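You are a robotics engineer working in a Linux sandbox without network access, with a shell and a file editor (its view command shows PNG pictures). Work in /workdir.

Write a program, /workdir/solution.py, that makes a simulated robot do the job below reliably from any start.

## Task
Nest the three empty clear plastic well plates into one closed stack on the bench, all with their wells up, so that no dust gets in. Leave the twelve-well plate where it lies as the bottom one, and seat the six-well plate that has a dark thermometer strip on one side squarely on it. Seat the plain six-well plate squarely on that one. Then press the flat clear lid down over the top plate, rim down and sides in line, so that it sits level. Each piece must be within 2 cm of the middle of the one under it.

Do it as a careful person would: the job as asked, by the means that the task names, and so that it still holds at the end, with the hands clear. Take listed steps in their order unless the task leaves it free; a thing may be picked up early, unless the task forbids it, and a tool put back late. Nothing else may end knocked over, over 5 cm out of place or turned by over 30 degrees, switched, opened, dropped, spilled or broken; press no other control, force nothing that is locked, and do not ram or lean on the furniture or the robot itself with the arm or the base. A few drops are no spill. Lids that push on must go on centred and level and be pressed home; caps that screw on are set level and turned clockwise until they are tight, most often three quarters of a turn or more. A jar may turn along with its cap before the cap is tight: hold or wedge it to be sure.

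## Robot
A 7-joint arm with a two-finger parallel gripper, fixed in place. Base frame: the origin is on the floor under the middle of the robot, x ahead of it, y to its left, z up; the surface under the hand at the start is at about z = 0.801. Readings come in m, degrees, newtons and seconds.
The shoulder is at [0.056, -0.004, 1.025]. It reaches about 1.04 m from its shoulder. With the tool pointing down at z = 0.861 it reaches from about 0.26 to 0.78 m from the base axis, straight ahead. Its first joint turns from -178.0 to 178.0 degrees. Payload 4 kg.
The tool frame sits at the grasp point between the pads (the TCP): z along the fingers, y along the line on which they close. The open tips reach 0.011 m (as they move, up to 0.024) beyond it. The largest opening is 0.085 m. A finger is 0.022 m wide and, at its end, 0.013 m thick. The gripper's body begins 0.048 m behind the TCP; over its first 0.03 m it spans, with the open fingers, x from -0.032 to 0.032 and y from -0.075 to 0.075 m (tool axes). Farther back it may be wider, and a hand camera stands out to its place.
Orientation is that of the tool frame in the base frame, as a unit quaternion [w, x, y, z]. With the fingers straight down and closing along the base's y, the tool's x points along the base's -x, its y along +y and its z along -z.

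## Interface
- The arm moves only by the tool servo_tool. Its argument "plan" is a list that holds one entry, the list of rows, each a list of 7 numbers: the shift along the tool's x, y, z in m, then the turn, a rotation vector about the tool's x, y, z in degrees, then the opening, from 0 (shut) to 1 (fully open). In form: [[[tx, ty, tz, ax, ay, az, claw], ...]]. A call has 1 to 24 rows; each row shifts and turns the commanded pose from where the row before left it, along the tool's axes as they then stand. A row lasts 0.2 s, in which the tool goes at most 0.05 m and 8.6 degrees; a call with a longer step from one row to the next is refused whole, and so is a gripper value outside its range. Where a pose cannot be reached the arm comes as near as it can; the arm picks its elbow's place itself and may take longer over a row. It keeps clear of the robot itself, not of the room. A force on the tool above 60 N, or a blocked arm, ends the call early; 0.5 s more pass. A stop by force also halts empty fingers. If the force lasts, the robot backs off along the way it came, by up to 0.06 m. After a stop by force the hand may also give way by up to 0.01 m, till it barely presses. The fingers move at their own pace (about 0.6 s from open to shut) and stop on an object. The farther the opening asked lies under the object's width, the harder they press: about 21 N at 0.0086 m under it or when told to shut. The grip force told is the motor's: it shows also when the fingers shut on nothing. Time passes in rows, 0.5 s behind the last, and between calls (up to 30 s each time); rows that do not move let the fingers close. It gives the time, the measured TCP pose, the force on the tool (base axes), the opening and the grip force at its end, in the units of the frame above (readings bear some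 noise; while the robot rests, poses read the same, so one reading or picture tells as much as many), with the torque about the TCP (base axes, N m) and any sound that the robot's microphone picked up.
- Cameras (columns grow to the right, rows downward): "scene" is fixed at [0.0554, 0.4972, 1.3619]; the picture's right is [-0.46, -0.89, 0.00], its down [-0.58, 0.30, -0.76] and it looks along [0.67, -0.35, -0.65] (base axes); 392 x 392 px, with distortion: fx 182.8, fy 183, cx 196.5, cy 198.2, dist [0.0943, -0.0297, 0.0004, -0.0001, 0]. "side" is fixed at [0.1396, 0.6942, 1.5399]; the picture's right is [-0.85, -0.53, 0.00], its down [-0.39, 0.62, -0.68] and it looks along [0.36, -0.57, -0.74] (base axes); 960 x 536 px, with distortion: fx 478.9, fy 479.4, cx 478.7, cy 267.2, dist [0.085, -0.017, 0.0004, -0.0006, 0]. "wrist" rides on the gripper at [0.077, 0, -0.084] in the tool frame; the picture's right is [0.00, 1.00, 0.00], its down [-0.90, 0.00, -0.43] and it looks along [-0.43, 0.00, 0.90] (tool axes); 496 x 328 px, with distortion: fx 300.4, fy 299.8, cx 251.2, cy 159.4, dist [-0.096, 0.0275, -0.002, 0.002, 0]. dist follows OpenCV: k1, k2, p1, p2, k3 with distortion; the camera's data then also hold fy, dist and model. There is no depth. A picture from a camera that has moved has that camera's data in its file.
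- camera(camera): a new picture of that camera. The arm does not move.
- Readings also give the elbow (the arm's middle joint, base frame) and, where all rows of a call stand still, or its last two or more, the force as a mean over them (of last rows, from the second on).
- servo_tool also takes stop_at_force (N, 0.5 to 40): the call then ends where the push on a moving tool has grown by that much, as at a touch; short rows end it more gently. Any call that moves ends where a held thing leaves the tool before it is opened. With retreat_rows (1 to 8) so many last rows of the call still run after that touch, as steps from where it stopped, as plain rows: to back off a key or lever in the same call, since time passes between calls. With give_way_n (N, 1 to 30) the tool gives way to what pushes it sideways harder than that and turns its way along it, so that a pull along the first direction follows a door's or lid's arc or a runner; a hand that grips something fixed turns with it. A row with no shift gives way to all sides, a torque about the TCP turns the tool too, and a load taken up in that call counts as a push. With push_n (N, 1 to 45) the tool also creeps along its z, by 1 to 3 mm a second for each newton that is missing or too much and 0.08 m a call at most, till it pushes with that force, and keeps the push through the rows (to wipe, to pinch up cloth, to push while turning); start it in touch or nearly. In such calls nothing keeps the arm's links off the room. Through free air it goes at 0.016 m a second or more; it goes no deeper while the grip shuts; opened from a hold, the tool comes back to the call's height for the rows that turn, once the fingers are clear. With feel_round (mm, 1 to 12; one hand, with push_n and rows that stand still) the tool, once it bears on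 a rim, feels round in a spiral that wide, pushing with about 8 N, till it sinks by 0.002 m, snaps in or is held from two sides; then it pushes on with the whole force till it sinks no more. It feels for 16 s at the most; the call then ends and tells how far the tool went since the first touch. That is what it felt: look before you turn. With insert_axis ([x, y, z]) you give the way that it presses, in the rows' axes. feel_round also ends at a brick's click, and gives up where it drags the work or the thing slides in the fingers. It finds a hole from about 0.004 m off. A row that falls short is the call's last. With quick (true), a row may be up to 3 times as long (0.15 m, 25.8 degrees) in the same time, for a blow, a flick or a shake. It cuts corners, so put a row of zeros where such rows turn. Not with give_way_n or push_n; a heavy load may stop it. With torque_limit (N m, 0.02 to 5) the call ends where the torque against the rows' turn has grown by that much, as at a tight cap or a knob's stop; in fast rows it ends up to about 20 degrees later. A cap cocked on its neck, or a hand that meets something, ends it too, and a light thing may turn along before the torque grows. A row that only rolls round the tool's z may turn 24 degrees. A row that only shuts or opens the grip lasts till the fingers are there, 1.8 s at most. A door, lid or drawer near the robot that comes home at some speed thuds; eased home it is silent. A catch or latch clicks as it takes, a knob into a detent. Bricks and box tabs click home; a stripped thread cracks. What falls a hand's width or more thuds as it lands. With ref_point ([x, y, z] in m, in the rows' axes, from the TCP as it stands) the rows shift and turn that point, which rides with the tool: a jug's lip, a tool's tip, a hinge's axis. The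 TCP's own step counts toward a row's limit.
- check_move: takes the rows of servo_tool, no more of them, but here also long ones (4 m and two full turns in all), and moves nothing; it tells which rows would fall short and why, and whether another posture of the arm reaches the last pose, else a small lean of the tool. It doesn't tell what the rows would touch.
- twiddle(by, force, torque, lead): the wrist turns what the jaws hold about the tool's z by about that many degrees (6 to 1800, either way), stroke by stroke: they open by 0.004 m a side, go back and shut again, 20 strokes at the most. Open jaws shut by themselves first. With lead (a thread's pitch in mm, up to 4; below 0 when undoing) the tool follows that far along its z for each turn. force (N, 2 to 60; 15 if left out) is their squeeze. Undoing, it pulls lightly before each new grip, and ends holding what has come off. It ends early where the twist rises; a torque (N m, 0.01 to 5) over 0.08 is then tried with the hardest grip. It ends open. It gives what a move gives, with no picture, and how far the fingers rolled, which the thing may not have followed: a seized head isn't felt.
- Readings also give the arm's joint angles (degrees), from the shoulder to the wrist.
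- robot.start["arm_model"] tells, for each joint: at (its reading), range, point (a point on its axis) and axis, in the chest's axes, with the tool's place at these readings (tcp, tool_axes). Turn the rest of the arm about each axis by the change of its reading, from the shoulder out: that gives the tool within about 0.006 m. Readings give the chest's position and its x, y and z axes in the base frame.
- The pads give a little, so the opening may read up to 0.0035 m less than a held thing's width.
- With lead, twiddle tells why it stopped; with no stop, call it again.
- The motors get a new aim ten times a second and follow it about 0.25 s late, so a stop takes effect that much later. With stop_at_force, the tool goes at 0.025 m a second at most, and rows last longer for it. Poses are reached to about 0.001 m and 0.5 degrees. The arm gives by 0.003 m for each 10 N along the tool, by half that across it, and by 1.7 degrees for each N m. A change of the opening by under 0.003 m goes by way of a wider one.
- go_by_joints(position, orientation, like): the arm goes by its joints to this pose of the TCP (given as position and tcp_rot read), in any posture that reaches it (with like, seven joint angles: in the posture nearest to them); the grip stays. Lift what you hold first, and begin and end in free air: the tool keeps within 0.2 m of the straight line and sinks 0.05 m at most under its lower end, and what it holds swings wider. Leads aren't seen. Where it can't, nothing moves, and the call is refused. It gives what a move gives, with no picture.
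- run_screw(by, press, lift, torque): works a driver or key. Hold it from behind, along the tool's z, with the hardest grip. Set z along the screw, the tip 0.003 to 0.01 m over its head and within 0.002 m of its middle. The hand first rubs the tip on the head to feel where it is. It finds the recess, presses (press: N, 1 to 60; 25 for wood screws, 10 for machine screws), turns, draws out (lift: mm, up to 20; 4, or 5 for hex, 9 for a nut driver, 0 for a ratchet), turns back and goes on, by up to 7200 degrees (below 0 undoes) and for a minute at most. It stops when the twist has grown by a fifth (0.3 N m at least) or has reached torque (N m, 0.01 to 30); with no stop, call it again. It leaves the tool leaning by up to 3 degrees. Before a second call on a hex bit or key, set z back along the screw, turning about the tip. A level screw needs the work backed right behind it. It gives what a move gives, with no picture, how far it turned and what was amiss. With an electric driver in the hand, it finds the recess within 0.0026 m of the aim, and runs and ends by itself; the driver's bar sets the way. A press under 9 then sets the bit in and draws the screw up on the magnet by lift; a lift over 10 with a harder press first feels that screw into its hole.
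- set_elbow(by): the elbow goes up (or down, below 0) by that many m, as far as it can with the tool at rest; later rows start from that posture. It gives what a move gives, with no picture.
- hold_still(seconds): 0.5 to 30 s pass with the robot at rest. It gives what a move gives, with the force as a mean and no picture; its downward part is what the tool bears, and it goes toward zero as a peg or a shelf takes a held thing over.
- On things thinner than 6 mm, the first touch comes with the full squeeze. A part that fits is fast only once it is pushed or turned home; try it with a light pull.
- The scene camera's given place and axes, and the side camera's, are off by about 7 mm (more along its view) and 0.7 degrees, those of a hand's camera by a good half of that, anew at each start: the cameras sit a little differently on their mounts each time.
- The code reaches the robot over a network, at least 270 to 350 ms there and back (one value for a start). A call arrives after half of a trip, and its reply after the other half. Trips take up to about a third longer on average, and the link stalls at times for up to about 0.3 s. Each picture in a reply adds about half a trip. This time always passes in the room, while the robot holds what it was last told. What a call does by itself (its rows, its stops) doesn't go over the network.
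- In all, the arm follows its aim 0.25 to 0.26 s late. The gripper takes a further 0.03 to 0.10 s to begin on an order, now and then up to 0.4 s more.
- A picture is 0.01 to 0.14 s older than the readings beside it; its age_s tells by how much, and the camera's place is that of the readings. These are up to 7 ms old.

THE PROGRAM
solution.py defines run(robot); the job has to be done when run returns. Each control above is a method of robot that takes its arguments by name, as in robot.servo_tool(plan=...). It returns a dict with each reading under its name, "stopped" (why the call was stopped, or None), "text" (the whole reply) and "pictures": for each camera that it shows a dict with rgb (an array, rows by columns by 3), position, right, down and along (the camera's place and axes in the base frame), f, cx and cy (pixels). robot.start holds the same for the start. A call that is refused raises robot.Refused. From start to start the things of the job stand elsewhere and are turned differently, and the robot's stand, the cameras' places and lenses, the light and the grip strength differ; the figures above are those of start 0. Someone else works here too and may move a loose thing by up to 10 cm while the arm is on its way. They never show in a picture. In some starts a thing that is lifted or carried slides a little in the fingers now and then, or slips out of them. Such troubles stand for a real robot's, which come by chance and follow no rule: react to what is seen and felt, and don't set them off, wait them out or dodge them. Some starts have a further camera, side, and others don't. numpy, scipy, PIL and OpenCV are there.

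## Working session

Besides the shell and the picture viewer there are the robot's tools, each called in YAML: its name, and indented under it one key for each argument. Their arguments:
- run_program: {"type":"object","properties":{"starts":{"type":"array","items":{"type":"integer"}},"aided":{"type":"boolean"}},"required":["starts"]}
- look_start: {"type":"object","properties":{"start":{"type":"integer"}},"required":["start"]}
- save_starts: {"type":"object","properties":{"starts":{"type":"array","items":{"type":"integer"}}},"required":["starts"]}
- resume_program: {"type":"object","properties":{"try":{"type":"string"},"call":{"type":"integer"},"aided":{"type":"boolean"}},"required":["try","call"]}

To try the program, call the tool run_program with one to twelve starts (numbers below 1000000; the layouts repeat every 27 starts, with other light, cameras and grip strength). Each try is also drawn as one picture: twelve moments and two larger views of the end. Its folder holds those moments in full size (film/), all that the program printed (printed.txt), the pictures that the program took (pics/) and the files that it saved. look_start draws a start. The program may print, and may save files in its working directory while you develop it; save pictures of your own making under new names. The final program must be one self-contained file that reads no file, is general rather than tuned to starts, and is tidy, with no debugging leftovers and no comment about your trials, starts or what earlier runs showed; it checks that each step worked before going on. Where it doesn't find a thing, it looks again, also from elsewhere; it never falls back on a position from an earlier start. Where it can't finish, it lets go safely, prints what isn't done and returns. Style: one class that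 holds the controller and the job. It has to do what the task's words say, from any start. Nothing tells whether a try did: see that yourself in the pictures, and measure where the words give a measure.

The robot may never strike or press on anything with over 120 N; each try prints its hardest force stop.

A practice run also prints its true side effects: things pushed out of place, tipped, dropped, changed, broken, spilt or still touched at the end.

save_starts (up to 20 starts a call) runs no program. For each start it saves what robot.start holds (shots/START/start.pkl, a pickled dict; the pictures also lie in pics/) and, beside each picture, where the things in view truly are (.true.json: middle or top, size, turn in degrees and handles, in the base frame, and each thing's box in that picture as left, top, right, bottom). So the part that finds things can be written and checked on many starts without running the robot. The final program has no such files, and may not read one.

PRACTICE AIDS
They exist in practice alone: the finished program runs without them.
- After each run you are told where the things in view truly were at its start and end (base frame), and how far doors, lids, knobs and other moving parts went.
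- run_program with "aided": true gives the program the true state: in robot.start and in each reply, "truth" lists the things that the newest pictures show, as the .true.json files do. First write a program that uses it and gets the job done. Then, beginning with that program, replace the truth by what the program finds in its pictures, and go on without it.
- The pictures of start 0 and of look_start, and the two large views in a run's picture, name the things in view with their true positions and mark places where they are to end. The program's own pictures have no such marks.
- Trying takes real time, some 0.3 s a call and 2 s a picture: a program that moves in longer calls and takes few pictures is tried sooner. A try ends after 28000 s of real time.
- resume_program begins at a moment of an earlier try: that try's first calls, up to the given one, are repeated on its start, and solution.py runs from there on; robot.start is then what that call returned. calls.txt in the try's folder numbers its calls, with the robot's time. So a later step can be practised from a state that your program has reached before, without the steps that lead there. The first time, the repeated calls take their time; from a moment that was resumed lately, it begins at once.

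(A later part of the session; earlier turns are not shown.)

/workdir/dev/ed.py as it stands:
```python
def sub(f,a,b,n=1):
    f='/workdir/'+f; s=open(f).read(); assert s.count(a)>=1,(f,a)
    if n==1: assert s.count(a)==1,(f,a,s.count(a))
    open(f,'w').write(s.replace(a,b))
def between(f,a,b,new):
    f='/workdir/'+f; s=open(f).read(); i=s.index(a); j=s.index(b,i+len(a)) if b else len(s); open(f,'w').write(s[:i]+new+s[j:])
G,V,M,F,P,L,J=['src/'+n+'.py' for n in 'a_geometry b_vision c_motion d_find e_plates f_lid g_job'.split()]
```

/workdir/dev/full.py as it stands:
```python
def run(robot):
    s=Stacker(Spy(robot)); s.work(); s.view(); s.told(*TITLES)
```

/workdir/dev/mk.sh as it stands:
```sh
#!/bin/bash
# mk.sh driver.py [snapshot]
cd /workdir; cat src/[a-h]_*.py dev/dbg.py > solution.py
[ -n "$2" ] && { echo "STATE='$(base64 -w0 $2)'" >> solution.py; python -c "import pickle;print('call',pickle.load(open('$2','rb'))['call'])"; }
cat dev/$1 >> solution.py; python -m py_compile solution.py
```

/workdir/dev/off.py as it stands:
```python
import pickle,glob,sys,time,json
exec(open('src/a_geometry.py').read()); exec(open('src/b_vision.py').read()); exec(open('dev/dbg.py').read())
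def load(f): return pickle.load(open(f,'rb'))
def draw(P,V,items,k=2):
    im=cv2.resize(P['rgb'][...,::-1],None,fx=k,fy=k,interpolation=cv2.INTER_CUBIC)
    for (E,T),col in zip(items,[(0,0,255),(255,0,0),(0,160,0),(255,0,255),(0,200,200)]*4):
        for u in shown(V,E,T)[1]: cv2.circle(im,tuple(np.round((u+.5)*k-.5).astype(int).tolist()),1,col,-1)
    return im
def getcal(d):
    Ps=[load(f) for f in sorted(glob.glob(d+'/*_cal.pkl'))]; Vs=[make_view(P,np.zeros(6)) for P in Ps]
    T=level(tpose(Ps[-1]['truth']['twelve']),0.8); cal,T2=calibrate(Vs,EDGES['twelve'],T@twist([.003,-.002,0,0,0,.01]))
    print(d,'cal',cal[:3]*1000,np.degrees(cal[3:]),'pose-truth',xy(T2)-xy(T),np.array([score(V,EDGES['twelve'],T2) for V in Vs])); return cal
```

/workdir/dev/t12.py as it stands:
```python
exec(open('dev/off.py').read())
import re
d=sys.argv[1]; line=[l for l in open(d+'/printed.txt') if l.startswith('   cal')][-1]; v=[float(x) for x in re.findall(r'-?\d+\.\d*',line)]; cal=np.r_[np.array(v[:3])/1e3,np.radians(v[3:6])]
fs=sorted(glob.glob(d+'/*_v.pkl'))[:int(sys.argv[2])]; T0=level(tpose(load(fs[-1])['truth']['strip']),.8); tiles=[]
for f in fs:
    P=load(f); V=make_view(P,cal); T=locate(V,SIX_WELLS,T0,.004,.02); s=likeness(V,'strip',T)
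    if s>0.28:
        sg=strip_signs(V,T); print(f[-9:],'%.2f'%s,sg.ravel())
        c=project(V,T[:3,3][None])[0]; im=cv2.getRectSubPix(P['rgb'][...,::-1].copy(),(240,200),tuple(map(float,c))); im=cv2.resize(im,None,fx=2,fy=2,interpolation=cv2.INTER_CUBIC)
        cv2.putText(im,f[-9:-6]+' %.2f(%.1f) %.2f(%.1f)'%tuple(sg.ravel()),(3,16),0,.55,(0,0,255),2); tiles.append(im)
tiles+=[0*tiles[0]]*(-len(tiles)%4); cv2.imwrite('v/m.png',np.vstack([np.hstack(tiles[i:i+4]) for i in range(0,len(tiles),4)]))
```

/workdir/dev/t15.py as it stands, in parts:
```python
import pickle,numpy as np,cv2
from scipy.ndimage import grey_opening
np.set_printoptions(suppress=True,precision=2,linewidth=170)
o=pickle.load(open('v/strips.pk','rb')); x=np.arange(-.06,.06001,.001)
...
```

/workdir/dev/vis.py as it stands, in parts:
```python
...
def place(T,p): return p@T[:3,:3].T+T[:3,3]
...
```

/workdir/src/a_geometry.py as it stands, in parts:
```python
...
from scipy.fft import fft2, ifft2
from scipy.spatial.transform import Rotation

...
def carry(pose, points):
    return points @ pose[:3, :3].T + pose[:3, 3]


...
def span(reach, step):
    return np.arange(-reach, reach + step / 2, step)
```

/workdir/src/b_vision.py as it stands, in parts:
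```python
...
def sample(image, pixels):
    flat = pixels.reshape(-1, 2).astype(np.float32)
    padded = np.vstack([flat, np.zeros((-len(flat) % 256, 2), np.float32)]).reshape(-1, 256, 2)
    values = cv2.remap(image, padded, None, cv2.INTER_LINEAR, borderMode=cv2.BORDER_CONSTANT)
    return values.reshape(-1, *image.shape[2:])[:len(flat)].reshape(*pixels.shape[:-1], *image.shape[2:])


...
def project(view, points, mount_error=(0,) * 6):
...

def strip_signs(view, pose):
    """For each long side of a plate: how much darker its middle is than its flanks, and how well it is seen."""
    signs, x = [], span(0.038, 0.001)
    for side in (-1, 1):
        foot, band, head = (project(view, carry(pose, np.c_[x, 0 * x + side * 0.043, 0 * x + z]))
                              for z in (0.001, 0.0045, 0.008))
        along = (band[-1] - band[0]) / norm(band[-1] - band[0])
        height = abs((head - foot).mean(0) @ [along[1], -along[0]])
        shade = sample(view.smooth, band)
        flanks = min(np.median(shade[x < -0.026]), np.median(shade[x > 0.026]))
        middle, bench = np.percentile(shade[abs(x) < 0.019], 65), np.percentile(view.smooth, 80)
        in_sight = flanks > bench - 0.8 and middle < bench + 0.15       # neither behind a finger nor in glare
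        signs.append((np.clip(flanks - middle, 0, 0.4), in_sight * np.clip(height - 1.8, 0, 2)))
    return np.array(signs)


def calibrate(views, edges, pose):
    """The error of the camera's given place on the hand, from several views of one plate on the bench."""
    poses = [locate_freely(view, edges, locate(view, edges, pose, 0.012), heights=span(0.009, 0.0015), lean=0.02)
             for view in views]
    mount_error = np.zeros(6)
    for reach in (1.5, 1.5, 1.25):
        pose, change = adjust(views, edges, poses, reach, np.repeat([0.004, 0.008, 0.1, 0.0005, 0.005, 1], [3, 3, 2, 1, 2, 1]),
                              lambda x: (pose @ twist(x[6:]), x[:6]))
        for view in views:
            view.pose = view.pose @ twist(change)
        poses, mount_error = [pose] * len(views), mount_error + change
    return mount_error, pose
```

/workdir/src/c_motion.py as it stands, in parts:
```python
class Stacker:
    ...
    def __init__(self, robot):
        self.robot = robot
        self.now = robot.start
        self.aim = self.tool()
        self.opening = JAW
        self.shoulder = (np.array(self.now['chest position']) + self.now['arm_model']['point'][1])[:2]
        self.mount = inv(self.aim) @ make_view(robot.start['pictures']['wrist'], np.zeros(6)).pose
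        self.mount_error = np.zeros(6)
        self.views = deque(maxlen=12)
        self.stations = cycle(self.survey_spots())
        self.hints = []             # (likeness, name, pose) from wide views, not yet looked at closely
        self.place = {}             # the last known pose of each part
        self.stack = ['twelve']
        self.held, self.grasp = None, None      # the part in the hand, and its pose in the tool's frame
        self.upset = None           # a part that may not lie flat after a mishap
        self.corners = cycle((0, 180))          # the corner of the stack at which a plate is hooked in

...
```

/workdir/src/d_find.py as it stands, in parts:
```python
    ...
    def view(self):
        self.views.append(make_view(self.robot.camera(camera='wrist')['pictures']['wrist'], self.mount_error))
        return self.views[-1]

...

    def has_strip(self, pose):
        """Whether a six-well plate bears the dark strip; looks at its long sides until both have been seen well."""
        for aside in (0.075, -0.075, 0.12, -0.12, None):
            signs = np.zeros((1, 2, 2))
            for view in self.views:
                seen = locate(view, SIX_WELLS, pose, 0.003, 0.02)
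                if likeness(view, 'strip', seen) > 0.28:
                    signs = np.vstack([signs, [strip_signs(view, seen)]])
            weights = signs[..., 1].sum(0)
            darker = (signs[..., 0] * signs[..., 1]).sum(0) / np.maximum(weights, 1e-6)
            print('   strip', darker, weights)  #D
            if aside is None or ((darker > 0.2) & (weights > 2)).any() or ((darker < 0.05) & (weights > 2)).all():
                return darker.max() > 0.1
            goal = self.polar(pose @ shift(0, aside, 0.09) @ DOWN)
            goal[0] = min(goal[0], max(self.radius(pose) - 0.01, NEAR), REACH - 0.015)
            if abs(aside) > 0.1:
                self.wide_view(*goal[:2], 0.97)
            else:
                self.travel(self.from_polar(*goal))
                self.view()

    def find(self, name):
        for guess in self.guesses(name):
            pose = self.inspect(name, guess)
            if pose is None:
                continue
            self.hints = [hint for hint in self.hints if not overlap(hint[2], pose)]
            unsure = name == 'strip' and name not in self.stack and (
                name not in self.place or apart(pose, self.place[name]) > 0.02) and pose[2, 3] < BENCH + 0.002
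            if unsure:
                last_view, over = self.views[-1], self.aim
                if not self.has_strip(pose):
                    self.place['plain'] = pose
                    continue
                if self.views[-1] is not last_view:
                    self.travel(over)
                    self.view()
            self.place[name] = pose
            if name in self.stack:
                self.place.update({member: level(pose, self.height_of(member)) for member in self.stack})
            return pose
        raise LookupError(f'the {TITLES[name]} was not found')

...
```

```bash
cd /workdir; cat > /tmp/e.py <<'E'
exec(open('dev/ed.py').read())
sub(G,"from scipy.spatial","from scipy.ndimage import grey_opening\nfrom scipy.spatial")
between(V,"def strip_signs","def calibrate",'''def strip_signs(view, pose):
    """For each long side of a plate: how sharply it darkens at an end of the strip's place, and how well it is seen."""
    signs, x = [], span(0.040, 0.001)
    for side in (-1, 1):
        foot, band, head = (project(view, carry(pose, np.c_[x, 0 * x + side * 0.043, 0 * x + z]))
                            for z in (0.001, 0.0045, 0.008))
        along = (band[-1] - band[0]) / norm(band[-1] - band[0])
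        height = abs((head - foot).mean(0) @ [along[1], -along[0]])
        shade = grey_opening(sample(view.smooth, band), 9)      # without the bright rims in front of it
        clear = (sample(view.free, band) > 0.9) & (shade < np.percentile(view.smooth, 80) + 0.12)
        middle, steps = abs(x) < 0.0195, []
        for end in (-1, 1):
            inside, outside = (abs(end * x - place) < 0.003 for place in (0.0175, 0.0265))
            if clear[middle].mean() > 0.75 and clear[outside].all():
                steps.append(np.median(shade[outside]) - max(np.median(shade[middle]), np.median(shade[inside])))
        signs.append((min(max([0, *steps]), 0.4), np.clip(height - 2.7, 0, 2) * len(steps) / 2))
    return np.array(signs)


''')
sub(F,'''    def has_strip(self, pose):
        """Whether a six-well plate bears the dark strip; looks at its long sides until both have been seen well."""''','''    def strip_darkness(self, pose):
        """How plainly a six-well plate shows the dark strip; looks at its long sides until both have been seen well."""''')
sub(F,"/ np.maximum(weights, 1e-6)","/ np.maximum(weights, 1)")
sub(F,'''((darker > 0.2) & (weights > 2)).any() or ((darker < 0.05) & (weights > 2)).all():
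                return darker.max() > 0.1''','''((darker > 0.33) & (weights > 1.5)).any() or ((darker < 0.1) & (weights > 1.5)).all():
                return darker.max()''')
sub(F,'''                if not self.has_strip(pose):
                    self.place['plain'] = pose
                    continue
''','''                darkness = self.strip_darkness(pose)
                if darkness < self.least_darkness:
                    if 'plain' in self.place:
                        self.hints.append((1.0, name, self.place['plain']))
                    self.place['plain'], self.least_darkness = pose, np.clip(darkness + 0.08, 0.12, 0.25)
                    continue
''')
sub(M,"        self.stack = ['twelve']\n","        self.least_darkness = 0.25  # for a strip to count; less once the other six-well plate has shown none\n        self.stack = ['twelve']\n")
E
python /tmp/e.py; sed -i 's/s.upset=st.get(.upset.)/s.upset=st.get("upset"); s.least_darkness=.2/' dev/dbg.py; dev/mk.sh full.py; python dev/t12.py runs/032_start20 40
```

```text
002_v.pkl 0.35 [0. 0. 0. 0.]
008_v.pkl 0.49 [0. 0. 0. 0.]
009_v.pkl 0.52 [0. 0. 0. 2.]
010_v.pkl 0.55 [0.27 2.   0.   0.  ]
019_v.pkl 0.64 [0.01 0.   0.   0.  ]
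020_v.pkl 0.68 [0. 0. 0. 0.]
021_v.pkl 0.63 [0. 0. 0. 0.]
027_v.pkl 0.51 [0.26 1.33 0.   0.  ]
028_v.pkl 0.38 [0.04 0.   0.   0.  ]
033_v.pkl 0.33 [0. 0. 0. 0.]
034_v.pkl 0.66 [0. 0. 0. 0.]
035_v.pkl 0.63 [0.4 2.  0.  0. ]
036_v.pkl 0.54 [0. 0. 0. 2.]
037_v.pkl 0.59 [0. 0. 0. 0.]
```

run_program:
  starts: [20,2,4,5,6,9]
  aided: true

```text
start 20: the program ran to its end; ended at 392 s after 189 calls; force stops 0; side effects: none; picture: runs/033_start20/film.png
truly, at the start (base frame, m): six-well plate with thermometer strip middle [0.61, -0.064, 0.811], turned 3.0 degrees; twelve-well plate middle [0.364, -0.055, 0.81], turned -74.0 degrees; six-well plate middle [0.628, -0.347, 0.811], turned -83.0 degrees; well plate lid middle [0.411, -0.655, 0.805], turned -176.0 degrees; apply button middle [0.628, -0.139, 0.834], slid to -0.0 (shut 0.0, open 0.004); feed button middle [0.628, -0.177, 0.834], slid to -0.0 (shut 0.0, open 0.004); reset button middle [0.628, -0.214, 0.834], slid to -0.0 (shut 0.0, open 0.004); labeller power switch middle [0.628, -0.251, 0.839], turned to 60.0 degrees (shut 0.0, open 60.0); printer cover middle [0.823, -0.087, 1.012], turned to -0.0 degrees (shut 0.0, open 165.0); print head lever middle [0.8, 0.092, 0.994], turned to -0.0 degrees (shut 0.0, open 85.0); ribbon supply knob middle [0.875, -0.031, 1.054], turned to 0.0 degrees (shut 0.0, open 360.0); ribbon take-up knob middle [0.873, 0.062, 1.053], turned to 0.0 degrees (shut 0.0, open 360.0)
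truly, at the end (base frame, m): six-well plate with thermometer strip middle [0.364, -0.057, 0.828], turned -74.0 degrees; twelve-well plate middle [0.364, -0.057, 0.81], turned -74.0 degrees; six-well plate middle [0.364, -0.057, 0.846], turned -74.0 degrees; well plate lid middle [0.363, -0.057, 0.854], turned -74.0 degrees; apply button middle [0.628, -0.139, 0.834], slid to -0.0 (shut 0.0, open 0.004); feed button middle [0.628, -0.177, 0.834], slid to -0.0 (shut 0.0, open 0.004); reset button middle [0.628, -0.214, 0.834], slid to -0.0 (shut 0.0, open 0.004); labeller power switch middle [0.628, -0.251, 0.839], turned to 60.0 degrees (shut 0.0, open 60.0); printer cover middle [0.823, -0.087, 1.012], turned to -0.0 degrees (shut 0.0, open 165.0); print head lever middle [0.8, 0.092, 0.994], turned to -0.0 degrees (shut 0.0, open 85.0); ribbon supply knob middle [0.875, -0.031, 1.054], turned to 0.0 degrees (shut 0.0, open 360.0); liner rewind knob middle [0.875, -0.079, 0.916], turned to 0.0 degrees (shut 0.0, open 360.0); label reel middle [0.89, -0.142, 1.012], turned -90.0 degrees; ribbon take-up knob middle [0.873, 0.062, 1.053], turned to 0.0 degrees (shut 0.0, open 360.0); print head middle [0.876, 0.083, 0.961], slid to -0.0 (shut 0.0, open 0.01)
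truly, parts that move: apply button slides from 0 (shut) to 4 (open) mm: -0 at the start, -0 to -0 on the way, -0 at the end; feed button slides from 0 (shut) to 4 (open) mm: -0 at the start, -0 to -0 on the way, -0 at the end; reset button slides from 0 (shut) to 4 (open) mm: -0 at the start, -0 to -0 on the way, -0 at the end; labeller power switch turns from 0 (shut) to 60 (open) degrees: 60 at the start, 60 to 60 on the way, 60 at the end; printer cover turns from 0 (shut) to 165 (open) degrees: -0 at the start, -0 to -0 on the way, -0 at the end; print head lever turns from 0 (shut) to 85 (open) degrees: -0 at the start, -0 to -0 on the way, -0 at the end; ribbon supply knob turns from 0 (shut) to 360 (open) degrees: 0 at the start, 0 to 0 on the way, 0 at the end; ribbon take-up knob turns from 0 (shut) to 360 (open) degrees: 0 at the start, 0 to 0 on the way, 0 at the end
   inspect twelve 0.72 [365.  -54.3 800.  106.5] t0
   cal [ 1.37  1.33 -6.8 ] [-0.19 -0.09 -0.13] [0.69 0.59 0.65 0.78]
   inspect strip 0.48 [610.1 -64.3 800.    3. ] t0
   strip [0. 0.] [0. 0.]
   strip [0. 0.] [2. 0.]
   strip [0.   0.29] [2. 2.]
   strip [0.01 0.29] [2.6 2. ]
   strip [0.01 0.34] [2.6  3.58]
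   pinch 31.60
   grasp 0.67 [ -0.65  -0.3  -30.33   0.4    1.09   0.04]
   inspect twelve 0.58 [364.1 -55.8 800.  106.6] t0
   grasp 0.74 [ -0.67  -0.24 -30.49   0.37   1.19  -0.01]
  100 press    [-2.4 -2.7  0.2 -0.   0.2  0. ] F [1.4 0.2 4.1] M [ 0.11  0.03 -0.13] w 12.2 
   misfit 0.53 0.65 [ 0.04 -0.02  0.34  0.04  0.13  0.03]
== stacked strip 109.1
   inspect plain 0.57 [ 628.  -347.3  800.    97.4] t0
   pinch 30.50
   grasp 0.78 [ -0.5   -0.31 -29.3    0.63   0.53  -0.06]
   inspect strip 0.50 [365.3 -55.8 818.  106.6] t0
   grasp 0.69 [ -0.48  -0.31 -29.31   0.54   0.61   0.01]
  168 press    [ 2.6  3.   0.6  0.3 -0.   0.3] F [-0.5 -1.2  4.8] M [-0.02  0.04  0.02] w 12.5 
   misfit 0.39 0.64 [-0.18  0.06  0.53  0.1   0.26  0.04]
== stacked plain 176.6
   inspect lid 0.60 [ 411.2 -655.5  800.     3.6] t0
  241 slid     [ 0.2 -0.   1.   0.   0.   0. ] F [ 1.1 -0.3  3.3] M [-0.05 -0.04  0.01] w 0.1 
   inspect lid 0.66 [ 405.1 -603.4  800.     3.7] t0
   inspect lid 0.70 [ 408.9 -603.6  800.     3.5] t0
   tips 2.5 2.0 F 18.7 w 86.1
   inspect plain 0.56 [369.2 -58.  836.  106.9] t0
   grasp 0.54 [  0.81  -0.34 -14.38   0.46   0.57   0.28]
  332 on       [-0.4 -0.8  0.8  0.1 -0.1 -0.1] F [0.3 0.2 2.5] M [0.14 0.   0.03] w 86.1 
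  338 rolled   [ 0.   1.  -0.9  0.1  0.3  0.3] F [ 0.3  0.7 -0.8] M [-0.04 -0.   -0.01] w 84.9 
      TRUE lid [383 -60 860] -75.0 t7 [0.847, 0.874] plain [367 -58 846] -74.0 t0 [0.836, 0.857]
   inspect plain 0.55 [367.8 -58.5 836.  106.3] t0
   inspect plain 0.50 [363.7 -57.5 836.  106.4] t0
   proud 1.9 
   proud 1.6 
      TRUE lid [363 -57 854] -74.0 t0 [0.849, 0.859] plain [364 -57 846] -74.0 t0 [0.836, 0.857]
== stacked lid 387.0
The stack is closed.
      TRUE twelve [364 -57 810] -74.0 t0 [0.8, 0.82] strip [364 -57 828] -74.0 t0 [0.818, 0.838] plain [364 -57 846] -74.0 t0 [0.836, 0.857] lid [363 -57 854] -74.0 t0 [0.849, 0.859]

start 2: the program ran to its end; ended at 341 s after 181 calls; force stops 0; side effects: none; picture: runs/033_start2/film.png
truly, at the start (base frame, m): six-well plate with thermometer strip middle [0.483, 0.509, 0.81], turned -61.0 degrees; twelve-well plate middle [0.494, 0.078, 0.81], turned -171.0 degrees; six-well plate middle [0.666, 0.139, 0.81], turned 46.0 degrees; well plate lid middle [0.687, -0.174, 0.805], turned -109.0 degrees; apply button middle [0.542, 0.346, 0.834], slid to -0.0 (shut 0.0, open 0.004); feed button middle [0.569, 0.319, 0.834], slid to -0.0 (shut 0.0, open 0.004); print head lever middle [0.5, 0.631, 0.994], turned to -0.0 degrees (shut 0.0, open 85.0); reset button middle [0.595, 0.293, 0.834], slid to -0.0 (shut 0.0, open 0.004); printer cover middle [0.644, 0.521, 1.012], turned to -0.0 degrees (shut 0.0, open 165.0); labeller power switch middle [0.621, 0.267, 0.839], turned to 60.0 degrees (shut 0.0, open 60.0); ribbon take-up knob middle [0.573, 0.661, 1.053], turned to 0.0 degrees (shut 0.0, open 360.0); ribbon supply knob middle [0.64, 0.597, 1.054], turned to 0.0 degrees (shut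 0.0, open 360.0); print head middle [0.561, 0.678, 0.961], slid to -0.0 (shut 0.0, open 0.01)
truly, at the end (base frame, m): six-well plate with thermometer strip middle [0.492, 0.074, 0.828], turned 9.0 degrees; twelve-well plate middle [0.492, 0.074, 0.81], turned -171.0 degrees; six-well plate middle [0.492, 0.074, 0.846], turned -171.0 degrees; well plate lid middle [0.492, 0.073, 0.854], turned 9.0 degrees; labeller power switch middle [0.621, 0.267, 0.839], turned to 60.0 degrees (shut 0.0, open 60.0); reset button middle [0.595, 0.293, 0.834], slid to -0.0 (shut 0.0, open 0.004); feed button middle [0.569, 0.319, 0.834], slid to -0.0 (shut 0.0, open 0.004); apply button middle [0.542, 0.346, 0.834], slid to -0.0 (shut 0.0, open 0.004)
truly, parts that move: apply button slides from 0 (shut) to 4 (open) mm: -0 at the start, -0 to -0 on the way, -0 at the end; feed button slides from 0 (shut) to 4 (open) mm: -0 at the start, -0 to -0 on the way, -0 at the end; print head lever turns from 0 (shut) to 85 (open) degrees: -0 at the start, -0 to -0 on the way, -0 at the end; reset button slides from 0 (shut) to 4 (open) mm: -0 at the start, -0 to -0 on the way, -0 at the end; printer cover turns from 0 (shut) to 165 (open) degrees: -0 at the start, -0 to -0 on the way, -0 at the end; labeller power switch turns from 0 (shut) to 60 (open) degrees: 60 at the start, 60 to 60 on the way, 60 at the end; ribbon take-up knob turns from 0 (shut) to 360 (open) degrees: 0 at the start, 0 to 0 on the way, 0 at the end; ribbon supply knob turns from 0 (shut) to 360 (open) degrees: 0 at the start, 0 to 0 on the way, 0 at the end
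2.8  1.2  0.1  0.5  0.1] F [1.4 0.2 5.1] M [ 0.02  0.3  -0.07] w 12.1 
   96 press    [-5.1 -5.6  1.1  0.1  0.4  0. ] F [0.9 1.  4.6] M [0.06 0.   0.  ] w 12.1 
   misfit 0.57 0.64 [2.69 0.01 1.35 0.01 0.7  0.02]
Trying again: the six-well plate with the strip is not seated.
   at 105.0 [ 493.8   79.1  903.2 -170.5] 0.0852
      TRUE strip [492  77 829] 9.0 t1 [0.818, 0.84] plain [666 139 810] 46.0 t0 [0.8, 0.82] lid [ 687 -174  805] -109.0 t0 [0.8, 0.81]
   inspect strip 0.67 [ 491.8   77.2  819.5 -170.4] t1
   pinch 31.87
   grasp 0.72 [ -0.14  -0.11 -32.15   0.08   0.02   0.31]
   inspect twelve 0.56 [494.5  78.1 800.    9.7] t0
   grasp 0.72 [ -0.14  -0.1  -32.21   0.09   0.07   0.33]
  133 press    [2.9 4.9 0.2 0.2 0.2 0.2] F [ 0.2 -0.1  2.6] M [ 0.   -0.    0.01] w 12.5 
   misfit 0.49 0.69 [-0.1  -0.03  0.4  -0.05 -0.04  0.03]
== stacked strip 141.7
   inspect plain 0.82 [665.5 138.4 800.   45.7] t0
   pinch 30.60
   grasp 0.82 [  0.37  -0.17 -30.85   0.24  -0.12   0.08]
   inspect strip 0.49 [494.   77.5 818.    9.6] t0
   grasp 0.72 [  0.29  -0.1  -30.79   0.18  -0.07   0.3 ]
  186 press    [-4.  -3.3  1.5 -0.1  0.1 -0. ] F [1.2 0.6 4.5] M [-0.23  0.01  0.01] w 12.3 
  189 press    [-5.7 -5.3  1.7 -0.   0.1  0.1] F [1.6 0.9 4.8] M [-0.16  0.06  0.02] w 12.3 
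   inspect strip 0.46 [496.8  83.4 818.    9.4] t0
   grasp 0.68 [  0.25  -0.25 -30.75  -0.63  -0.35   0.31]
  206 press    [ 2.1  2.7  0.1 -0.  -0.   0.3] F [-1.   0.1  4.2] M [-0.04 -0.03 -0.01] w 12.3 
   misfit 0.43 0.67 [-0.06 -0.    0.59 -0.07 -0.19  0.04]
== stacked plain 214.5
   inspect lid 0.82 [ 686.  -175.1  800.    71.7] t0
   tips 2.3 2.1 F 18.4 w 86.1
   inspect plain 0.55 [493.4  80.7 836.    9.5] t0
   grasp 0.67 [  2.88  -0.18 -14.66   0.3    0.51   0.41]
  281 on       [ 0.8 -0.2 -0.   0.3  0.1 -0.1] F [-0.   0.1  2. ] M [ 0.09 -0.11  0.01] w 86.1 
  286 rolled   [ 0.5  1.4 -2.1 -0.4  0.3 -0.2] F [ 1.  -0.7  0.1] M [0.01 0.   0.03] w 84.8 
      TRUE lid [497  94 860] 7.0 t7 [0.847, 0.874] plain [495  78 846] -172.0 t0 [0.836, 0.857]
   inspect plain 0.56 [494.5  77.7 836.    8.7] t0
   inspect plain 0.56 [490.9  73.4 836.    8.9] t0
   proud 2.1 
   proud 1.8 
      TRUE lid [492  73 854] 9.0 t0 [0.849, 0.859] plain [492  74 846] -171.0 t0 [0.836, 0.857]
== stacked lid 336.7
The stack is closed.
      TRUE twelve [492  74 810] -171.0 t0 [0.8, 0.82] strip [492  74 828] 9.0 t0 [0.818, 0.838] plain [492  74 846] -171.0 t0 [0.836, 0.857] lid [492  73 854] 9.0 t0 [0.849, 0.859]

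start 4: the program ran to its end; ended at 344 s after 187 calls; force stops 0; side effects: none; picture: runs/033_start4/film.png
truly, at the start (base frame, m): six-well plate with thermometer strip middle [0.464, 0.432, 0.81], turned 118.0 degrees; twelve-well plate middle [0.484, 0.058, 0.81], turned 131.0 degrees; six-well plate middle [0.671, 0.089, 0.81], turned -127.0 degrees; well plate lid middle [0.677, -0.161, 0.805], turned 5.0 degrees
truly, at the end (base frame, m): six-well plate with thermometer strip middle [0.485, 0.054, 0.828], turned 130.0 degrees; twelve-well plate middle [0.485, 0.054, 0.81], turned 130.0 degrees; six-well plate middle [0.485, 0.054, 0.846], turned -50.0 degrees; well plate lid middle [0.485, 0.055, 0.854], turned 130.0 degrees; labeller power switch middle [0.621, 0.196, 0.839], turned to 60.0 degrees (shut 0.0, open 60.0); reset button middle [0.595, 0.222, 0.834], slid to -0.0 (shut 0.0, open 0.004); feed button middle [0.569, 0.249, 0.834], slid to -0.0 (shut 0.0, open 0.004); apply button middle [0.542, 0.275, 0.834], slid to -0.0 (shut 0.0, open 0.004); printer cover middle [0.644, 0.45, 1.012], turned to -0.0 degrees (shut 0.0, open 165.0)
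truly, parts that move: apply button slides from 0 (shut) to 4 (open) mm: -0 at the start, -0 to -0 on the way, -0 at the end; print head lever turns from 0 (shut) to 85 (open) degrees: -0 at the start, -0 to -0 on the way, -0 at the end; feed button slides from 0 (shut) to 4 (open) mm: -0 at the start, -0 to -0 on the way, -0 at the end; reset button slides from 0 (shut) to 4 (open) mm: -0 at the start, -0 to -0 on the way, -0 at the end; printer cover turns from 0 (shut) to 165 (open) degrees: -0 at the start, -0 to -0 on the way, -0 at the end; labeller power switch turns from 0 (shut) to 60 (open) degrees: 60 at the start, 60 to 60 on the way, 60 at the end; ribbon take-up knob turns from 0 (shut) to 360 (open) degrees: 0 at the start, 0 to 0 on the way, 0 at the end; print head slides from 0 (shut) to 10 (open) mm: -0 at the start, -0 to -0 on the way, -0 at the end
.  -0.3] F [0.7 0.9 4.5] M [-0.2   0.02  0.07] w 12.3 
   80 press    [-5.5 -5.   1.6 -0.4 -0.  -0.3] F [1.  1.2 4.4] M [-0.17  0.04  0.02] w 12.3 
   inspect twelve 0.59 [492.6  57.5 800.  130.9] t0
   grasp 0.74 [  0.47   0.16 -30.82  -0.55  -0.03  -0.01]
   97 press    [ 2.8  2.3  1.2 -0.1 -0.6 -0.2] F [-1.5 -0.9  4.5] M [-0.1  -0.19 -0.05] w 12.3 
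  100 press    [ 4.3  3.8  1.2 -0.  -0.4 -0.2] F [-1.2 -1.   4.3] M [-0.11 -0.21 -0.03] w 12.3 
   misfit 0.50 0.67 [-0.25  0.08  1.33  0.09 -0.92  0.03]
Trying again: the six-well plate with the strip is not seated.
   at 109.6 [491.6  58.6 900.1 131.2] 0.0848
      TRUE strip [488  57 829] 131.0 t1 [0.818, 0.84] plain [671  89 810] -127.0 t0 [0.8, 0.82] lid [ 677 -161  805] 5.0 t0 [0.8, 0.81]
   inspect strip 0.69 [488.4  57.4 819.1 131.1] t1
   pinch 31.86
   grasp 0.70 [ -0.2    0.17 -31.7   -0.33   0.15   0.1 ]
   inspect twelve 0.53 [487.8  57.4 800.  131.2] t0
   grasp 0.73 [ -0.12   0.2  -31.72  -0.28   0.02   0.1 ]
  141 press    [-2.6 -3.4 -0.1 -0.1 -0.3  0. ] F [1.3 0.8 4.6] M [ 0.05 -0.04  0.  ] w 12.9 
   misfit 0.51 0.69 [-0.06  0.11  0.11  0.19  0.02  0.03]
== stacked strip 149.9
   inspect plain 0.83 [671.5  88.8 800.   52.7] t0
   pinch 31.00
   grasp 0.79 [  1.97   0.29 -31.06  -0.28   0.27   0.48]
   inspect strip 0.53 [490.7  56.8 818.  131. ] t0
   grasp 0.73 [  1.97   0.37 -31.04  -0.16   0.24   0.46]
  199 press    [ 2.6  1.9  0.3 -0.1  0.4  0. ] F [ 0.  -0.6  5. ] M [-0.03  0.04  0.  ] w 12.6 
   misfit 0.41 0.65 [-0.15  0.06  0.36  0.19  0.01  0.03]
== stacked plain 208.2
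   inspect lid 0.92 [ 677.9 -160.9  800.     4.6] t0
   tips 2.2 1.9 F 19.3 w 86.3
   inspect plain 0.58 [490.1  56.4 836.  130.6] t0
   grasp 0.60 [  2.4    0.24 -14.82  -0.28   0.14   0.21]
  284 on       [-0.6  0.   0.1  0.1  0.2  0.1] F [-0.1  0.2  2.5] M [ 0.04 -0.02 -0.03] w 86.3 
  290 rolled   [ 0.  -0.7  0.6 -0.1 -0.3 -0.1] F [-0.1  0.2  0. ] M [0.01 0.01 0.01] w 85.2 
      TRUE lid [504  60 860] 129.0 t7 [0.846, 0.874] plain [488  54 846] -50.0 t0 [0.836, 0.857]
   inspect plain 0.60 [488.   54.5 836.  130.1] t0
   inspect plain 0.54 [484.6  54.  836.  129.9] t0
   proud 2.2 
   proud 1.9 
      TRUE lid [485  55 854] 130.0 t0 [0.849, 0.859] plain [485  54 846] -50.0 t0 [0.836, 0.857]
== stacked lid 339.6
The stack is closed.
      TRUE twelve [485  54 810] 130.0 t0 [0.8, 0.82] strip [485  54 828] 130.0 t0 [0.818, 0.838] plain [485  54 846] -50.0 t0 [0.836, 0.857] lid [485  55 854] 130.0 t0 [0.849, 0.859]

start 5: the program ran to its end; ended at 374 s after 204 calls; force stops 0; side effects: none; picture: runs/033_start5/film.png
truly, at the start (base frame, m): six-well plate with thermometer strip middle [0.373, 0.419, 0.81], turned 61.0 degrees; twelve-well plate middle [0.429, -0.003, 0.81], turned 115.0 degrees; six-well plate middle [0.632, 0.084, 0.81], turned 73.0 degrees; well plate lid middle [0.652, -0.157, 0.805], turned 111.0 degrees
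truly, at the end (base frame, m): six-well plate with thermometer strip middle [0.422, -0.007, 0.828], turned -65.0 degrees; twelve-well plate middle [0.422, -0.007, 0.81], turned 115.0 degrees; six-well plate middle [0.422, -0.006, 0.846], turned 115.0 degrees; well plate lid middle [0.422, -0.006, 0.854], turned 115.0 degrees; labeller power switch middle [0.586, 0.231, 0.839], turned to 60.0 degrees (shut 0.0, open 60.0); reset button middle [0.56, 0.258, 0.834], slid to -0.0 (shut 0.0, open 0.004); feed button middle [0.533, 0.284, 0.834], slid to -0.0 (shut 0.0, open 0.004); apply button middle [0.507, 0.311, 0.834], slid to -0.0 (shut 0.0, open 0.004); read button middle [0.873, -0.12, 0.814], slid to -0.0 (shut 0.0, open 0.004)
truly, parts that move: apply button slides from 0 (shut) to 4 (open) mm: -0 at the start, -0 to -0 on the way, -0 at the end; feed button slides from 0 (shut) to 4 (open) mm: -0 at the start, -0 to -0 on the way, -0 at the end; reset button slides from 0 (shut) to 4 (open) mm: -0 at the start, -0 to -0 on the way, -0 at the end; print head lever turns from 0 (shut) to 85 (open) degrees: -0 at the start, -0 to -0 on the way, -0 at the end; labeller power switch turns from 0 (shut) to 60 (open) degrees: 60 at the start, 60 to 60 on the way, 60 at the end; printer cover turns from 0 (shut) to 165 (open) degrees: -0 at the start, -0 to -0 on the way, -0 at the end; ribbon take-up knob turns from 0 (shut) to 360 (open) degrees: 0 at the start, 0 to 0 on the way, 0 at the end; ribbon supply knob turns from 0 (shut) to 360 (open) degrees: 0 at the start, 0 to 0 on the way, 0 at the end
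rasp 0.69 [ -0.51  -0.41 -31.65  -0.18  -0.1    0.28]
   inspect twelve 0.55 [429.   -4.  800.  114.9] t0
   grasp 0.70 [  0.01  -0.38 -37.16  -0.12  -0.15   0.29]
  127 press    [ 1.5  1.7 -0.1 -0.2 -0.1 -0.2] F [-1.1 -0.4  4.4] M [ 0.05 -0.06 -0.04] w 12.2 
   misfit 0.46 0.62 [-0.09 -0.02  0.28 -0.13  0.12 -0.02]
== stacked strip 136.0
   inspect plain 0.77 [631.8  83.  800.   73.1] t0
   pinch 30.70
   grasp 0.75 [  0.23  -0.44 -30.78  -0.38   0.27   0.27]
   inspect strip 0.46 [425.5  -4.8 818.  114.7] t0
   grasp 0.64 [  0.32  -0.42 -30.86  -0.41   0.15   0.29]
   inspect strip 0.41 [425.6  -4.5 818.  114.7] t0
   grasp 0.66 [  0.04  -0.21 -37.53   0.43  -0.34   0.29]
  184 press    [2.4 2.3 1.5 0.3 0.1 0.2] F [-1.  -0.9  4.9] M [ 0.15 -0.06  0.03] w 12.2 
  187 press    [4.1 4.3 1.2 0.4 0.1 0.2] F [-0.4 -0.9  4.8] M [ 0.17 -0.03  0.02] w 12.2 
   misfit 0.37 0.59 [-0.15 -0.81  1.29  1.39  0.05  0.01]
Trying again: the plain six-well plate is not seated.
   at 196.2 [425.   -4.1 920.  114.6] 0.0853
      TRUE strip [422  -5 828] -65.0 t0 [0.818, 0.838] plain [423  -4 847] 115.0 t1 [0.836, 0.859] lid [ 652 -157  805] 111.0 t0 [0.8, 0.81]
   inspect plain 0.60 [422.6  -5.  837.5 114.8] t2
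   pinch 31.75
   grasp 0.68 [  0.15  -0.42 -32.1   -0.19  -0.16   0.25]
   inspect strip 0.45 [422.   -6.3 818.  114.8] t0
   grasp 0.66 [  0.1   -0.41 -32.15  -0.2   -0.06   0.27]
  228 press    [-2.1 -2.9  0.1 -0.3  0.   0.1] F [0.5 1.1 4.5] M [ 0.02 -0.03  0.04] w 12.2 
   misfit 0.40 0.61 [-0.18  0.09  0.47 -0.01  0.04 -0.04]
== stacked plain 237.0
   inspect lid 0.75 [ 652.  -157.2  800.   111.8] t0
   tips 1.8 1.5 F 8.8 w 86.1
   inspect plain 0.67 [423.3  -7.3 836.  114.9] t0
   grasp 0.61 [  1.01  -0.12 -15.46   0.32   0.5    0.04]
  314 on       [ 0.7  0.3  0.5 -0.   0.2  0.1] F [-0.1  0.   2.5] M [-0.1   0.04 -0.02] w 86.1 
  319 rolled   [-0.2  0.8 -0.9  0.2 -0.1 -0.5] F [-0.4 -1.6 -0.3] M [-0.01 -0.03  0.02] w 85.2 
      TRUE lid [441  -7 860] 113.0 t7 [0.847, 0.874] plain [423  -7 846] 115.0 t0 [0.836, 0.857]
   inspect plain 0.59 [423.5  -7.9 836.  114.8] t0
   inspect plain 0.56 [421.9  -6.9 836.  115. ] t0
   proud 1.9 
   proud 1.6 
      TRUE lid [422  -6 854] 115.0 t0 [0.849, 0.859] plain [422  -6 846] 115.0 t0 [0.836, 0.857]
== stacked lid 369.0
The stack is closed.
      TRUE twelve [422  -7 810] 115.0 t0 [0.8, 0.82] strip [422  -7 828] -65.0 t0 [0.818, 0.838] plain [422  -6 846] 115.0 t0 [0.836, 0.857] lid [422  -6 854] 115.0 t0 [0.849, 0.859]

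start 6: the program ran to its end; ended at 329 s after 166 calls; force stops 0; side effects: none; picture: runs/033_start6/film.png
truly, at the start (base frame, m): six-well plate with thermometer strip middle [0.563, 0.458, 0.81], turned -119.0 degrees; twelve-well plate middle [0.57, 0.123, 0.81], turned 133.0 degrees; six-well plate middle [0.722, 0.164, 0.81], turned -115.0 degrees; well plate lid middle [0.745, -0.083, 0.805], turned -37.0 degrees; labeller power switch middle [0.692, 0.267, 0.839], turned to 60.0 degrees (shut 0.0, open 60.0); reset button middle [0.666, 0.293, 0.834], slid to -0.0 (shut 0.0, open 0.004); feed button middle [0.639, 0.32, 0.834], slid to -0.0 (shut 0.0, open 0.004); apply button middle [0.613, 0.346, 0.834], slid to -0.0 (shut 0.0, open 0.004)
truly, at the end (base frame, m): six-well plate with thermometer strip middle [0.569, 0.129, 0.828], turned -46.0 degrees; twelve-well plate middle [0.569, 0.129, 0.81], turned 134.0 degrees; six-well plate middle [0.569, 0.129, 0.846], turned -46.0 degrees; well plate lid middle [0.569, 0.128, 0.854], turned -46.0 degrees; labeller power switch middle [0.692, 0.267, 0.839], turned to 60.0 degrees (shut 0.0, open 60.0); reset button middle [0.666, 0.293, 0.834], slid to -0.0 (shut 0.0, open 0.004); feed button middle [0.639, 0.32, 0.834], slid to -0.0 (shut 0.0, open 0.004); apply button middle [0.613, 0.346, 0.834], slid to -0.0 (shut 0.0, open 0.004)
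truly, parts that move: labeller power switch turns from 0 (shut) to 60 (open) degrees: 60 at the start, 60 to 60 on the way, 60 at the end; reset button slides from 0 (shut) to 4 (open) mm: -0 at the start, -0 to -0 on the way, -0 at the end; feed button slides from 0 (shut) to 4 (open) mm: -0 at the start, -0 to -0 on the way, -0 at the end; apply button slides from 0 (shut) to 4 (open) mm: -0 at the start, -0 to -0 on the way, -0 at the end; print head lever turns from 0 (shut) to 85 (open) degrees: -0 at the start, -0 to -0 on the way, -0 at the end; printer cover turns from 0 (shut) to 165 (open) degrees: -0 at the start, -0 to -0 on the way, -0 at the end; liner rewind knob turns from 0 (shut) to 360 (open) degrees: 0 at the start, 0 to 0 on the way, 0 at the end; ribbon supply knob turns from 0 (shut) to 360 (open) degrees: 0 at the start, 0 to 0 on the way, 0 at the end
   inspect twelve 0.77 [568.  123.5 800.  133.8] t0
   cal [ 0.88 -0.26  1.1 ] [-0.18 -0.11  0.39] [0.71 0.7  0.75 0.7 ]
   inspect strip 0.90 [562.5 457.4 800.   60.9] t0
   strip [0.   0.03] [0.35 0.12]
   strip [0.   0.03] [2.35 0.12]
   strip [0.   0.32] [2.35 2.12]
   strip [0.01 0.32] [4.29 2.12]
   strip [0.01 0.32] [4.29 2.12]
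   pinch 31.90
   grasp 0.88 [ -0.91   0.36 -31.95   0.02  -0.03  -0.  ]
   inspect twelve 0.60 [569.5 123.2 800.  133.4] t0
   grasp 0.75 [ -0.84   0.38 -31.97  -0.08  -0.07  -0.  ]
   98 press    [-2.7 -2.9  0.1 -0.1 -0.1  0.5] F [-0.2  0.2  3.9] M [ 0.05 -0.19 -0.04] w 12.2 
   misfit 0.53 0.71 [ 0.2   0.08 -0.14  0.06 -0.05  0.05]
== stacked strip 107.2
   inspect plain 0.88 [721.  163.6 800.   64.7] t0
   pinch 29.60
   grasp 0.85 [ -1.27   0.34 -29.66  -0.16  -0.18  -0.  ]
   inspect strip 0.57 [569.3 124.5 818.  133.8] t0
   grasp 0.73 [ -1.16   0.4  -29.64  -0.13  -0.33   0.02]
  150 press    [2.3 2.9 1.6 0.3 0.1 0.2] F [-1.  -0.9  4.6] M [ 0.15 -0.18  0.01] w 12.0 
  152 press    [4.7 5.3 1.4 0.3 0.1 0.2] F [-0.8 -0.9  4.4] M [ 0.2  -0.17  0.01] w 12.0 
   inspect strip 0.56 [561.6 125.5 818.  133.8] t0
   grasp 0.73 [ -1.09   0.5  -29.66   0.42  -0.51   0.03]
  167 press    [-2.9 -3.   0.2  0.  -0.2  0.3] F [1.3 0.9 5. ] M [ 0.05 -0.25  0.05] w 12.0 
   misfit 0.42 0.67 [-0.01  0.11  0.1   0.1  -0.01  0.04]
== stacked plain 175.7
   inspect lid 0.84 [744.6 -82.9 800.  142.9] t0
   tips 2.7 2.5 F 17.0 w 86.1
   inspect plain 0.65 [562.3 125.5 836.  133.9] t0
   grasp 0.55 [ -0.31   1.86 -19.36   0.39   0.42  -0.21]
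  267 on       [ 0.6  0.3 -3.5 -0.  -0.1  0. ] F [ 0.  -0.2  2.2] M [-0.01  0.02 -0.03] w 86.1 
  273 rolled   [-0.6  1.   0.4 -0.  -0.2  0.1] F [-0.   0.6 -0.7] M [ 0.01 -0.01 -0.02] w 85.0 
      TRUE lid [549 119 860] -47.0 t8 [0.846, 0.874] plain [565 127 846] -46.0 t0 [0.836, 0.857]
   inspect plain 0.65 [564.8 127.2 836.  133.6] t0
   inspect plain 0.56 [568.  128.8 836.  133.6] t0
   proud 2.0 
   proud 1.7 
      TRUE lid [569 128 854] -46.0 t0 [0.849, 0.859] plain [569 129 846] -46.0 t0 [0.836, 0.857]
== stacked lid 322.3
The stack is closed.
      TRUE twelve [569 129 810] 134.0 t0 [0.8, 0.82] strip [569 129 828] -46.0 t0 [0.818, 0.838] plain [569 129 846] -46.0 t0 [0.836, 0.857] lid [569 128 854] -46.0 t0 [0.849, 0.859]

start 9: the program ran to its end; ended at 315 s after 152 calls; force stops 0; side effects: none; picture: runs/033_start9/film.png
truly, at the start (base frame, m): six-well plate with thermometer strip middle [0.477, 0.488, 0.811], turned -42.0 degrees; twelve-well plate middle [0.409, 0.087, 0.81], turned 142.0 degrees; six-well plate middle [0.487, 0.29, 0.81], turned 134.0 degrees; well plate lid middle [0.629, -0.136, 0.805], turned 158.0 degrees
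truly, at the end (base frame, m): six-well plate with thermometer strip middle [0.407, 0.087, 0.828], turned -38.0 degrees; twelve-well plate middle [0.407, 0.087, 0.81], turned 142.0 degrees; six-well plate middle [0.407, 0.087, 0.846], turned 142.0 degrees; well plate lid middle [0.407, 0.087, 0.854], turned 142.0 degrees; labeller power switch middle [0.586, 0.302, 0.839], turned to 60.0 degrees (shut 0.0, open 60.0); reset button middle [0.56, 0.328, 0.834], slid to -0.0 (shut 0.0, open 0.004); feed button middle [0.533, 0.355, 0.834], slid to -0.0 (shut 0.0, open 0.004); apply button middle [0.507, 0.381, 0.834], slid to -0.0 (shut 0.0, open 0.004); read button middle [0.873, -0.049, 0.814], slid to -0.0 (shut 0.0, open 0.004)
truly, parts that move: apply button slides from 0 (shut) to 4 (open) mm: -0 at the start, -0 to -0 on the way, -0 at the end; feed button slides from 0 (shut) to 4 (open) mm: -0 at the start, -0 to -0 on the way, -0 at the end; reset button slides from 0 (shut) to 4 (open) mm: -0 at the start, -0 to -0 on the way, -0 at the end; labeller power switch turns from 0 (shut) to 60 (open) degrees: 60 at the start, 60 to 60 on the way, 60 at the end; print head lever turns from 0 (shut) to 85 (open) degrees: -0 at the start, -0 to -0 on the way, -0 at the end; printer cover turns from 0 (shut) to 165 (open) degrees: -0 at the start, -0 to -0 on the way, -0 at the end; liner rewind knob turns from 0 (shut) to 360 (open) degrees: 0 at the start, 0 to 0 on the way, 0 at the end; ribbon supply knob turns from 0 (shut) to 360 (open) degrees: 0 at the start, 0 to 0 on the way, 0 at the end
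   inspect twelve 0.81 [407.3  88.4 800.  142.3] t0
   cal [-1.13 -4.67  1.16] [-0.29  0.17  0.33] [0.77 0.69 0.81 0.8 ]
   inspect strip 0.70 [487.3 289.8 800.  133.9] t0
   strip [0. 0.] [0. 0.]
   strip [0.08 0.  ] [2. 0.]
   strip [0.08 0.  ] [2. 2.]
   inspect strip 0.64 [477.7 488.  800.  137.7] t0
   strip [0.  0.2] [0.   0.49]
   strip [0.02 0.2 ] [2.   0.49]
   strip [0.01 0.2 ] [2.33 0.49]
   strip [0.01 0.4 ] [4.29 1.91]
   pinch 32.00
   grasp 0.78 [ -0.77  -0.11 -30.62   0.06   0.73   0.11]
   inspect twelve 0.62 [410.1  86.9 800.  142.1] t0
   grasp 0.70 [ -0.68  -0.12 -30.7    0.03   0.71   0.08]
   98 press    [-2.9 -2.2  0.2  0.  -0.   0.2] F [0.4 0.4 4.1] M [ 0.12 -0.09  0.05] w 12.5 
   misfit 0.57 0.75 [ 0.07  0.06  0.02  0.02 -0.09  0.01]
== stacked strip 107.2
   inspect plain 0.73 [487.3 289.9 800.  133.9] t0
   pinch 30.80
   grasp 0.84 [  0.72  -0.05 -30.54   0.1   -0.45   0.12]
   inspect strip 0.58 [411.9  87.7 818.  141.7] t0
   grasp 0.75 [  0.67  -0.15 -30.57  -0.1   -0.37   0.06]
  148 press    [ 2.2  1.2  0.4  0.1 -0.2 -0.1] F [-0.9 -0.9  4.2] M [ 0.06 -0.04  0.03] w 12.4 
   misfit 0.47 0.72 [-0.13 -0.01  0.24 -0.03 -0.04 -0.04]
== stacked plain 157.7
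   inspect lid 0.86 [ 629.8 -135.7  800.   157.9] t0
   tips 2.0 1.7 F 18.9 w 85.9
   inspect plain 0.65 [409.   87.2 836.  141.6] t0
   grasp 0.65 [ -4.3    0.11 -15.47  -0.53   0.42  -0.09]
  253 on       [ 0.   0.2  0.8 -0.2 -0.2 -0.2] F [ 0.  -0.   2.6] M [-0.16  0.06  0.  ] w 85.9 
  258 rolled   [1.1 0.5 3.1 0.  0.1 0.2] F [-0.6 -1.7  6.8] M [-0.34  0.06  0.01] w 85.2 
      TRUE lid [425  92 860] 141.0 t7 [0.846, 0.874] plain [409  88 846] 142.0 t0 [0.836, 0.857]
   inspect plain 0.62 [409.2  87.1 836.  141.6] t0
   inspect plain 0.62 [407.1  86.7 836.  141.9] t0
   proud 2.1 
   proud 1.8 
      TRUE lid [407  87 854] 142.0 t0 [0.849, 0.859] plain [407  87 846] 142.0 t0 [0.836, 0.857]
== stacked lid 309.6
The stack is closed.
      TRUE twelve [407  87 810] 142.0 t0 [0.8, 0.82] strip [407  87 828] -38.0 t0 [0.818, 0.838] plain [407  87 846] 142.0 t0 [0.836, 0.857] lid [407  87 854] 142.0 t0 [0.849, 0.859]
```

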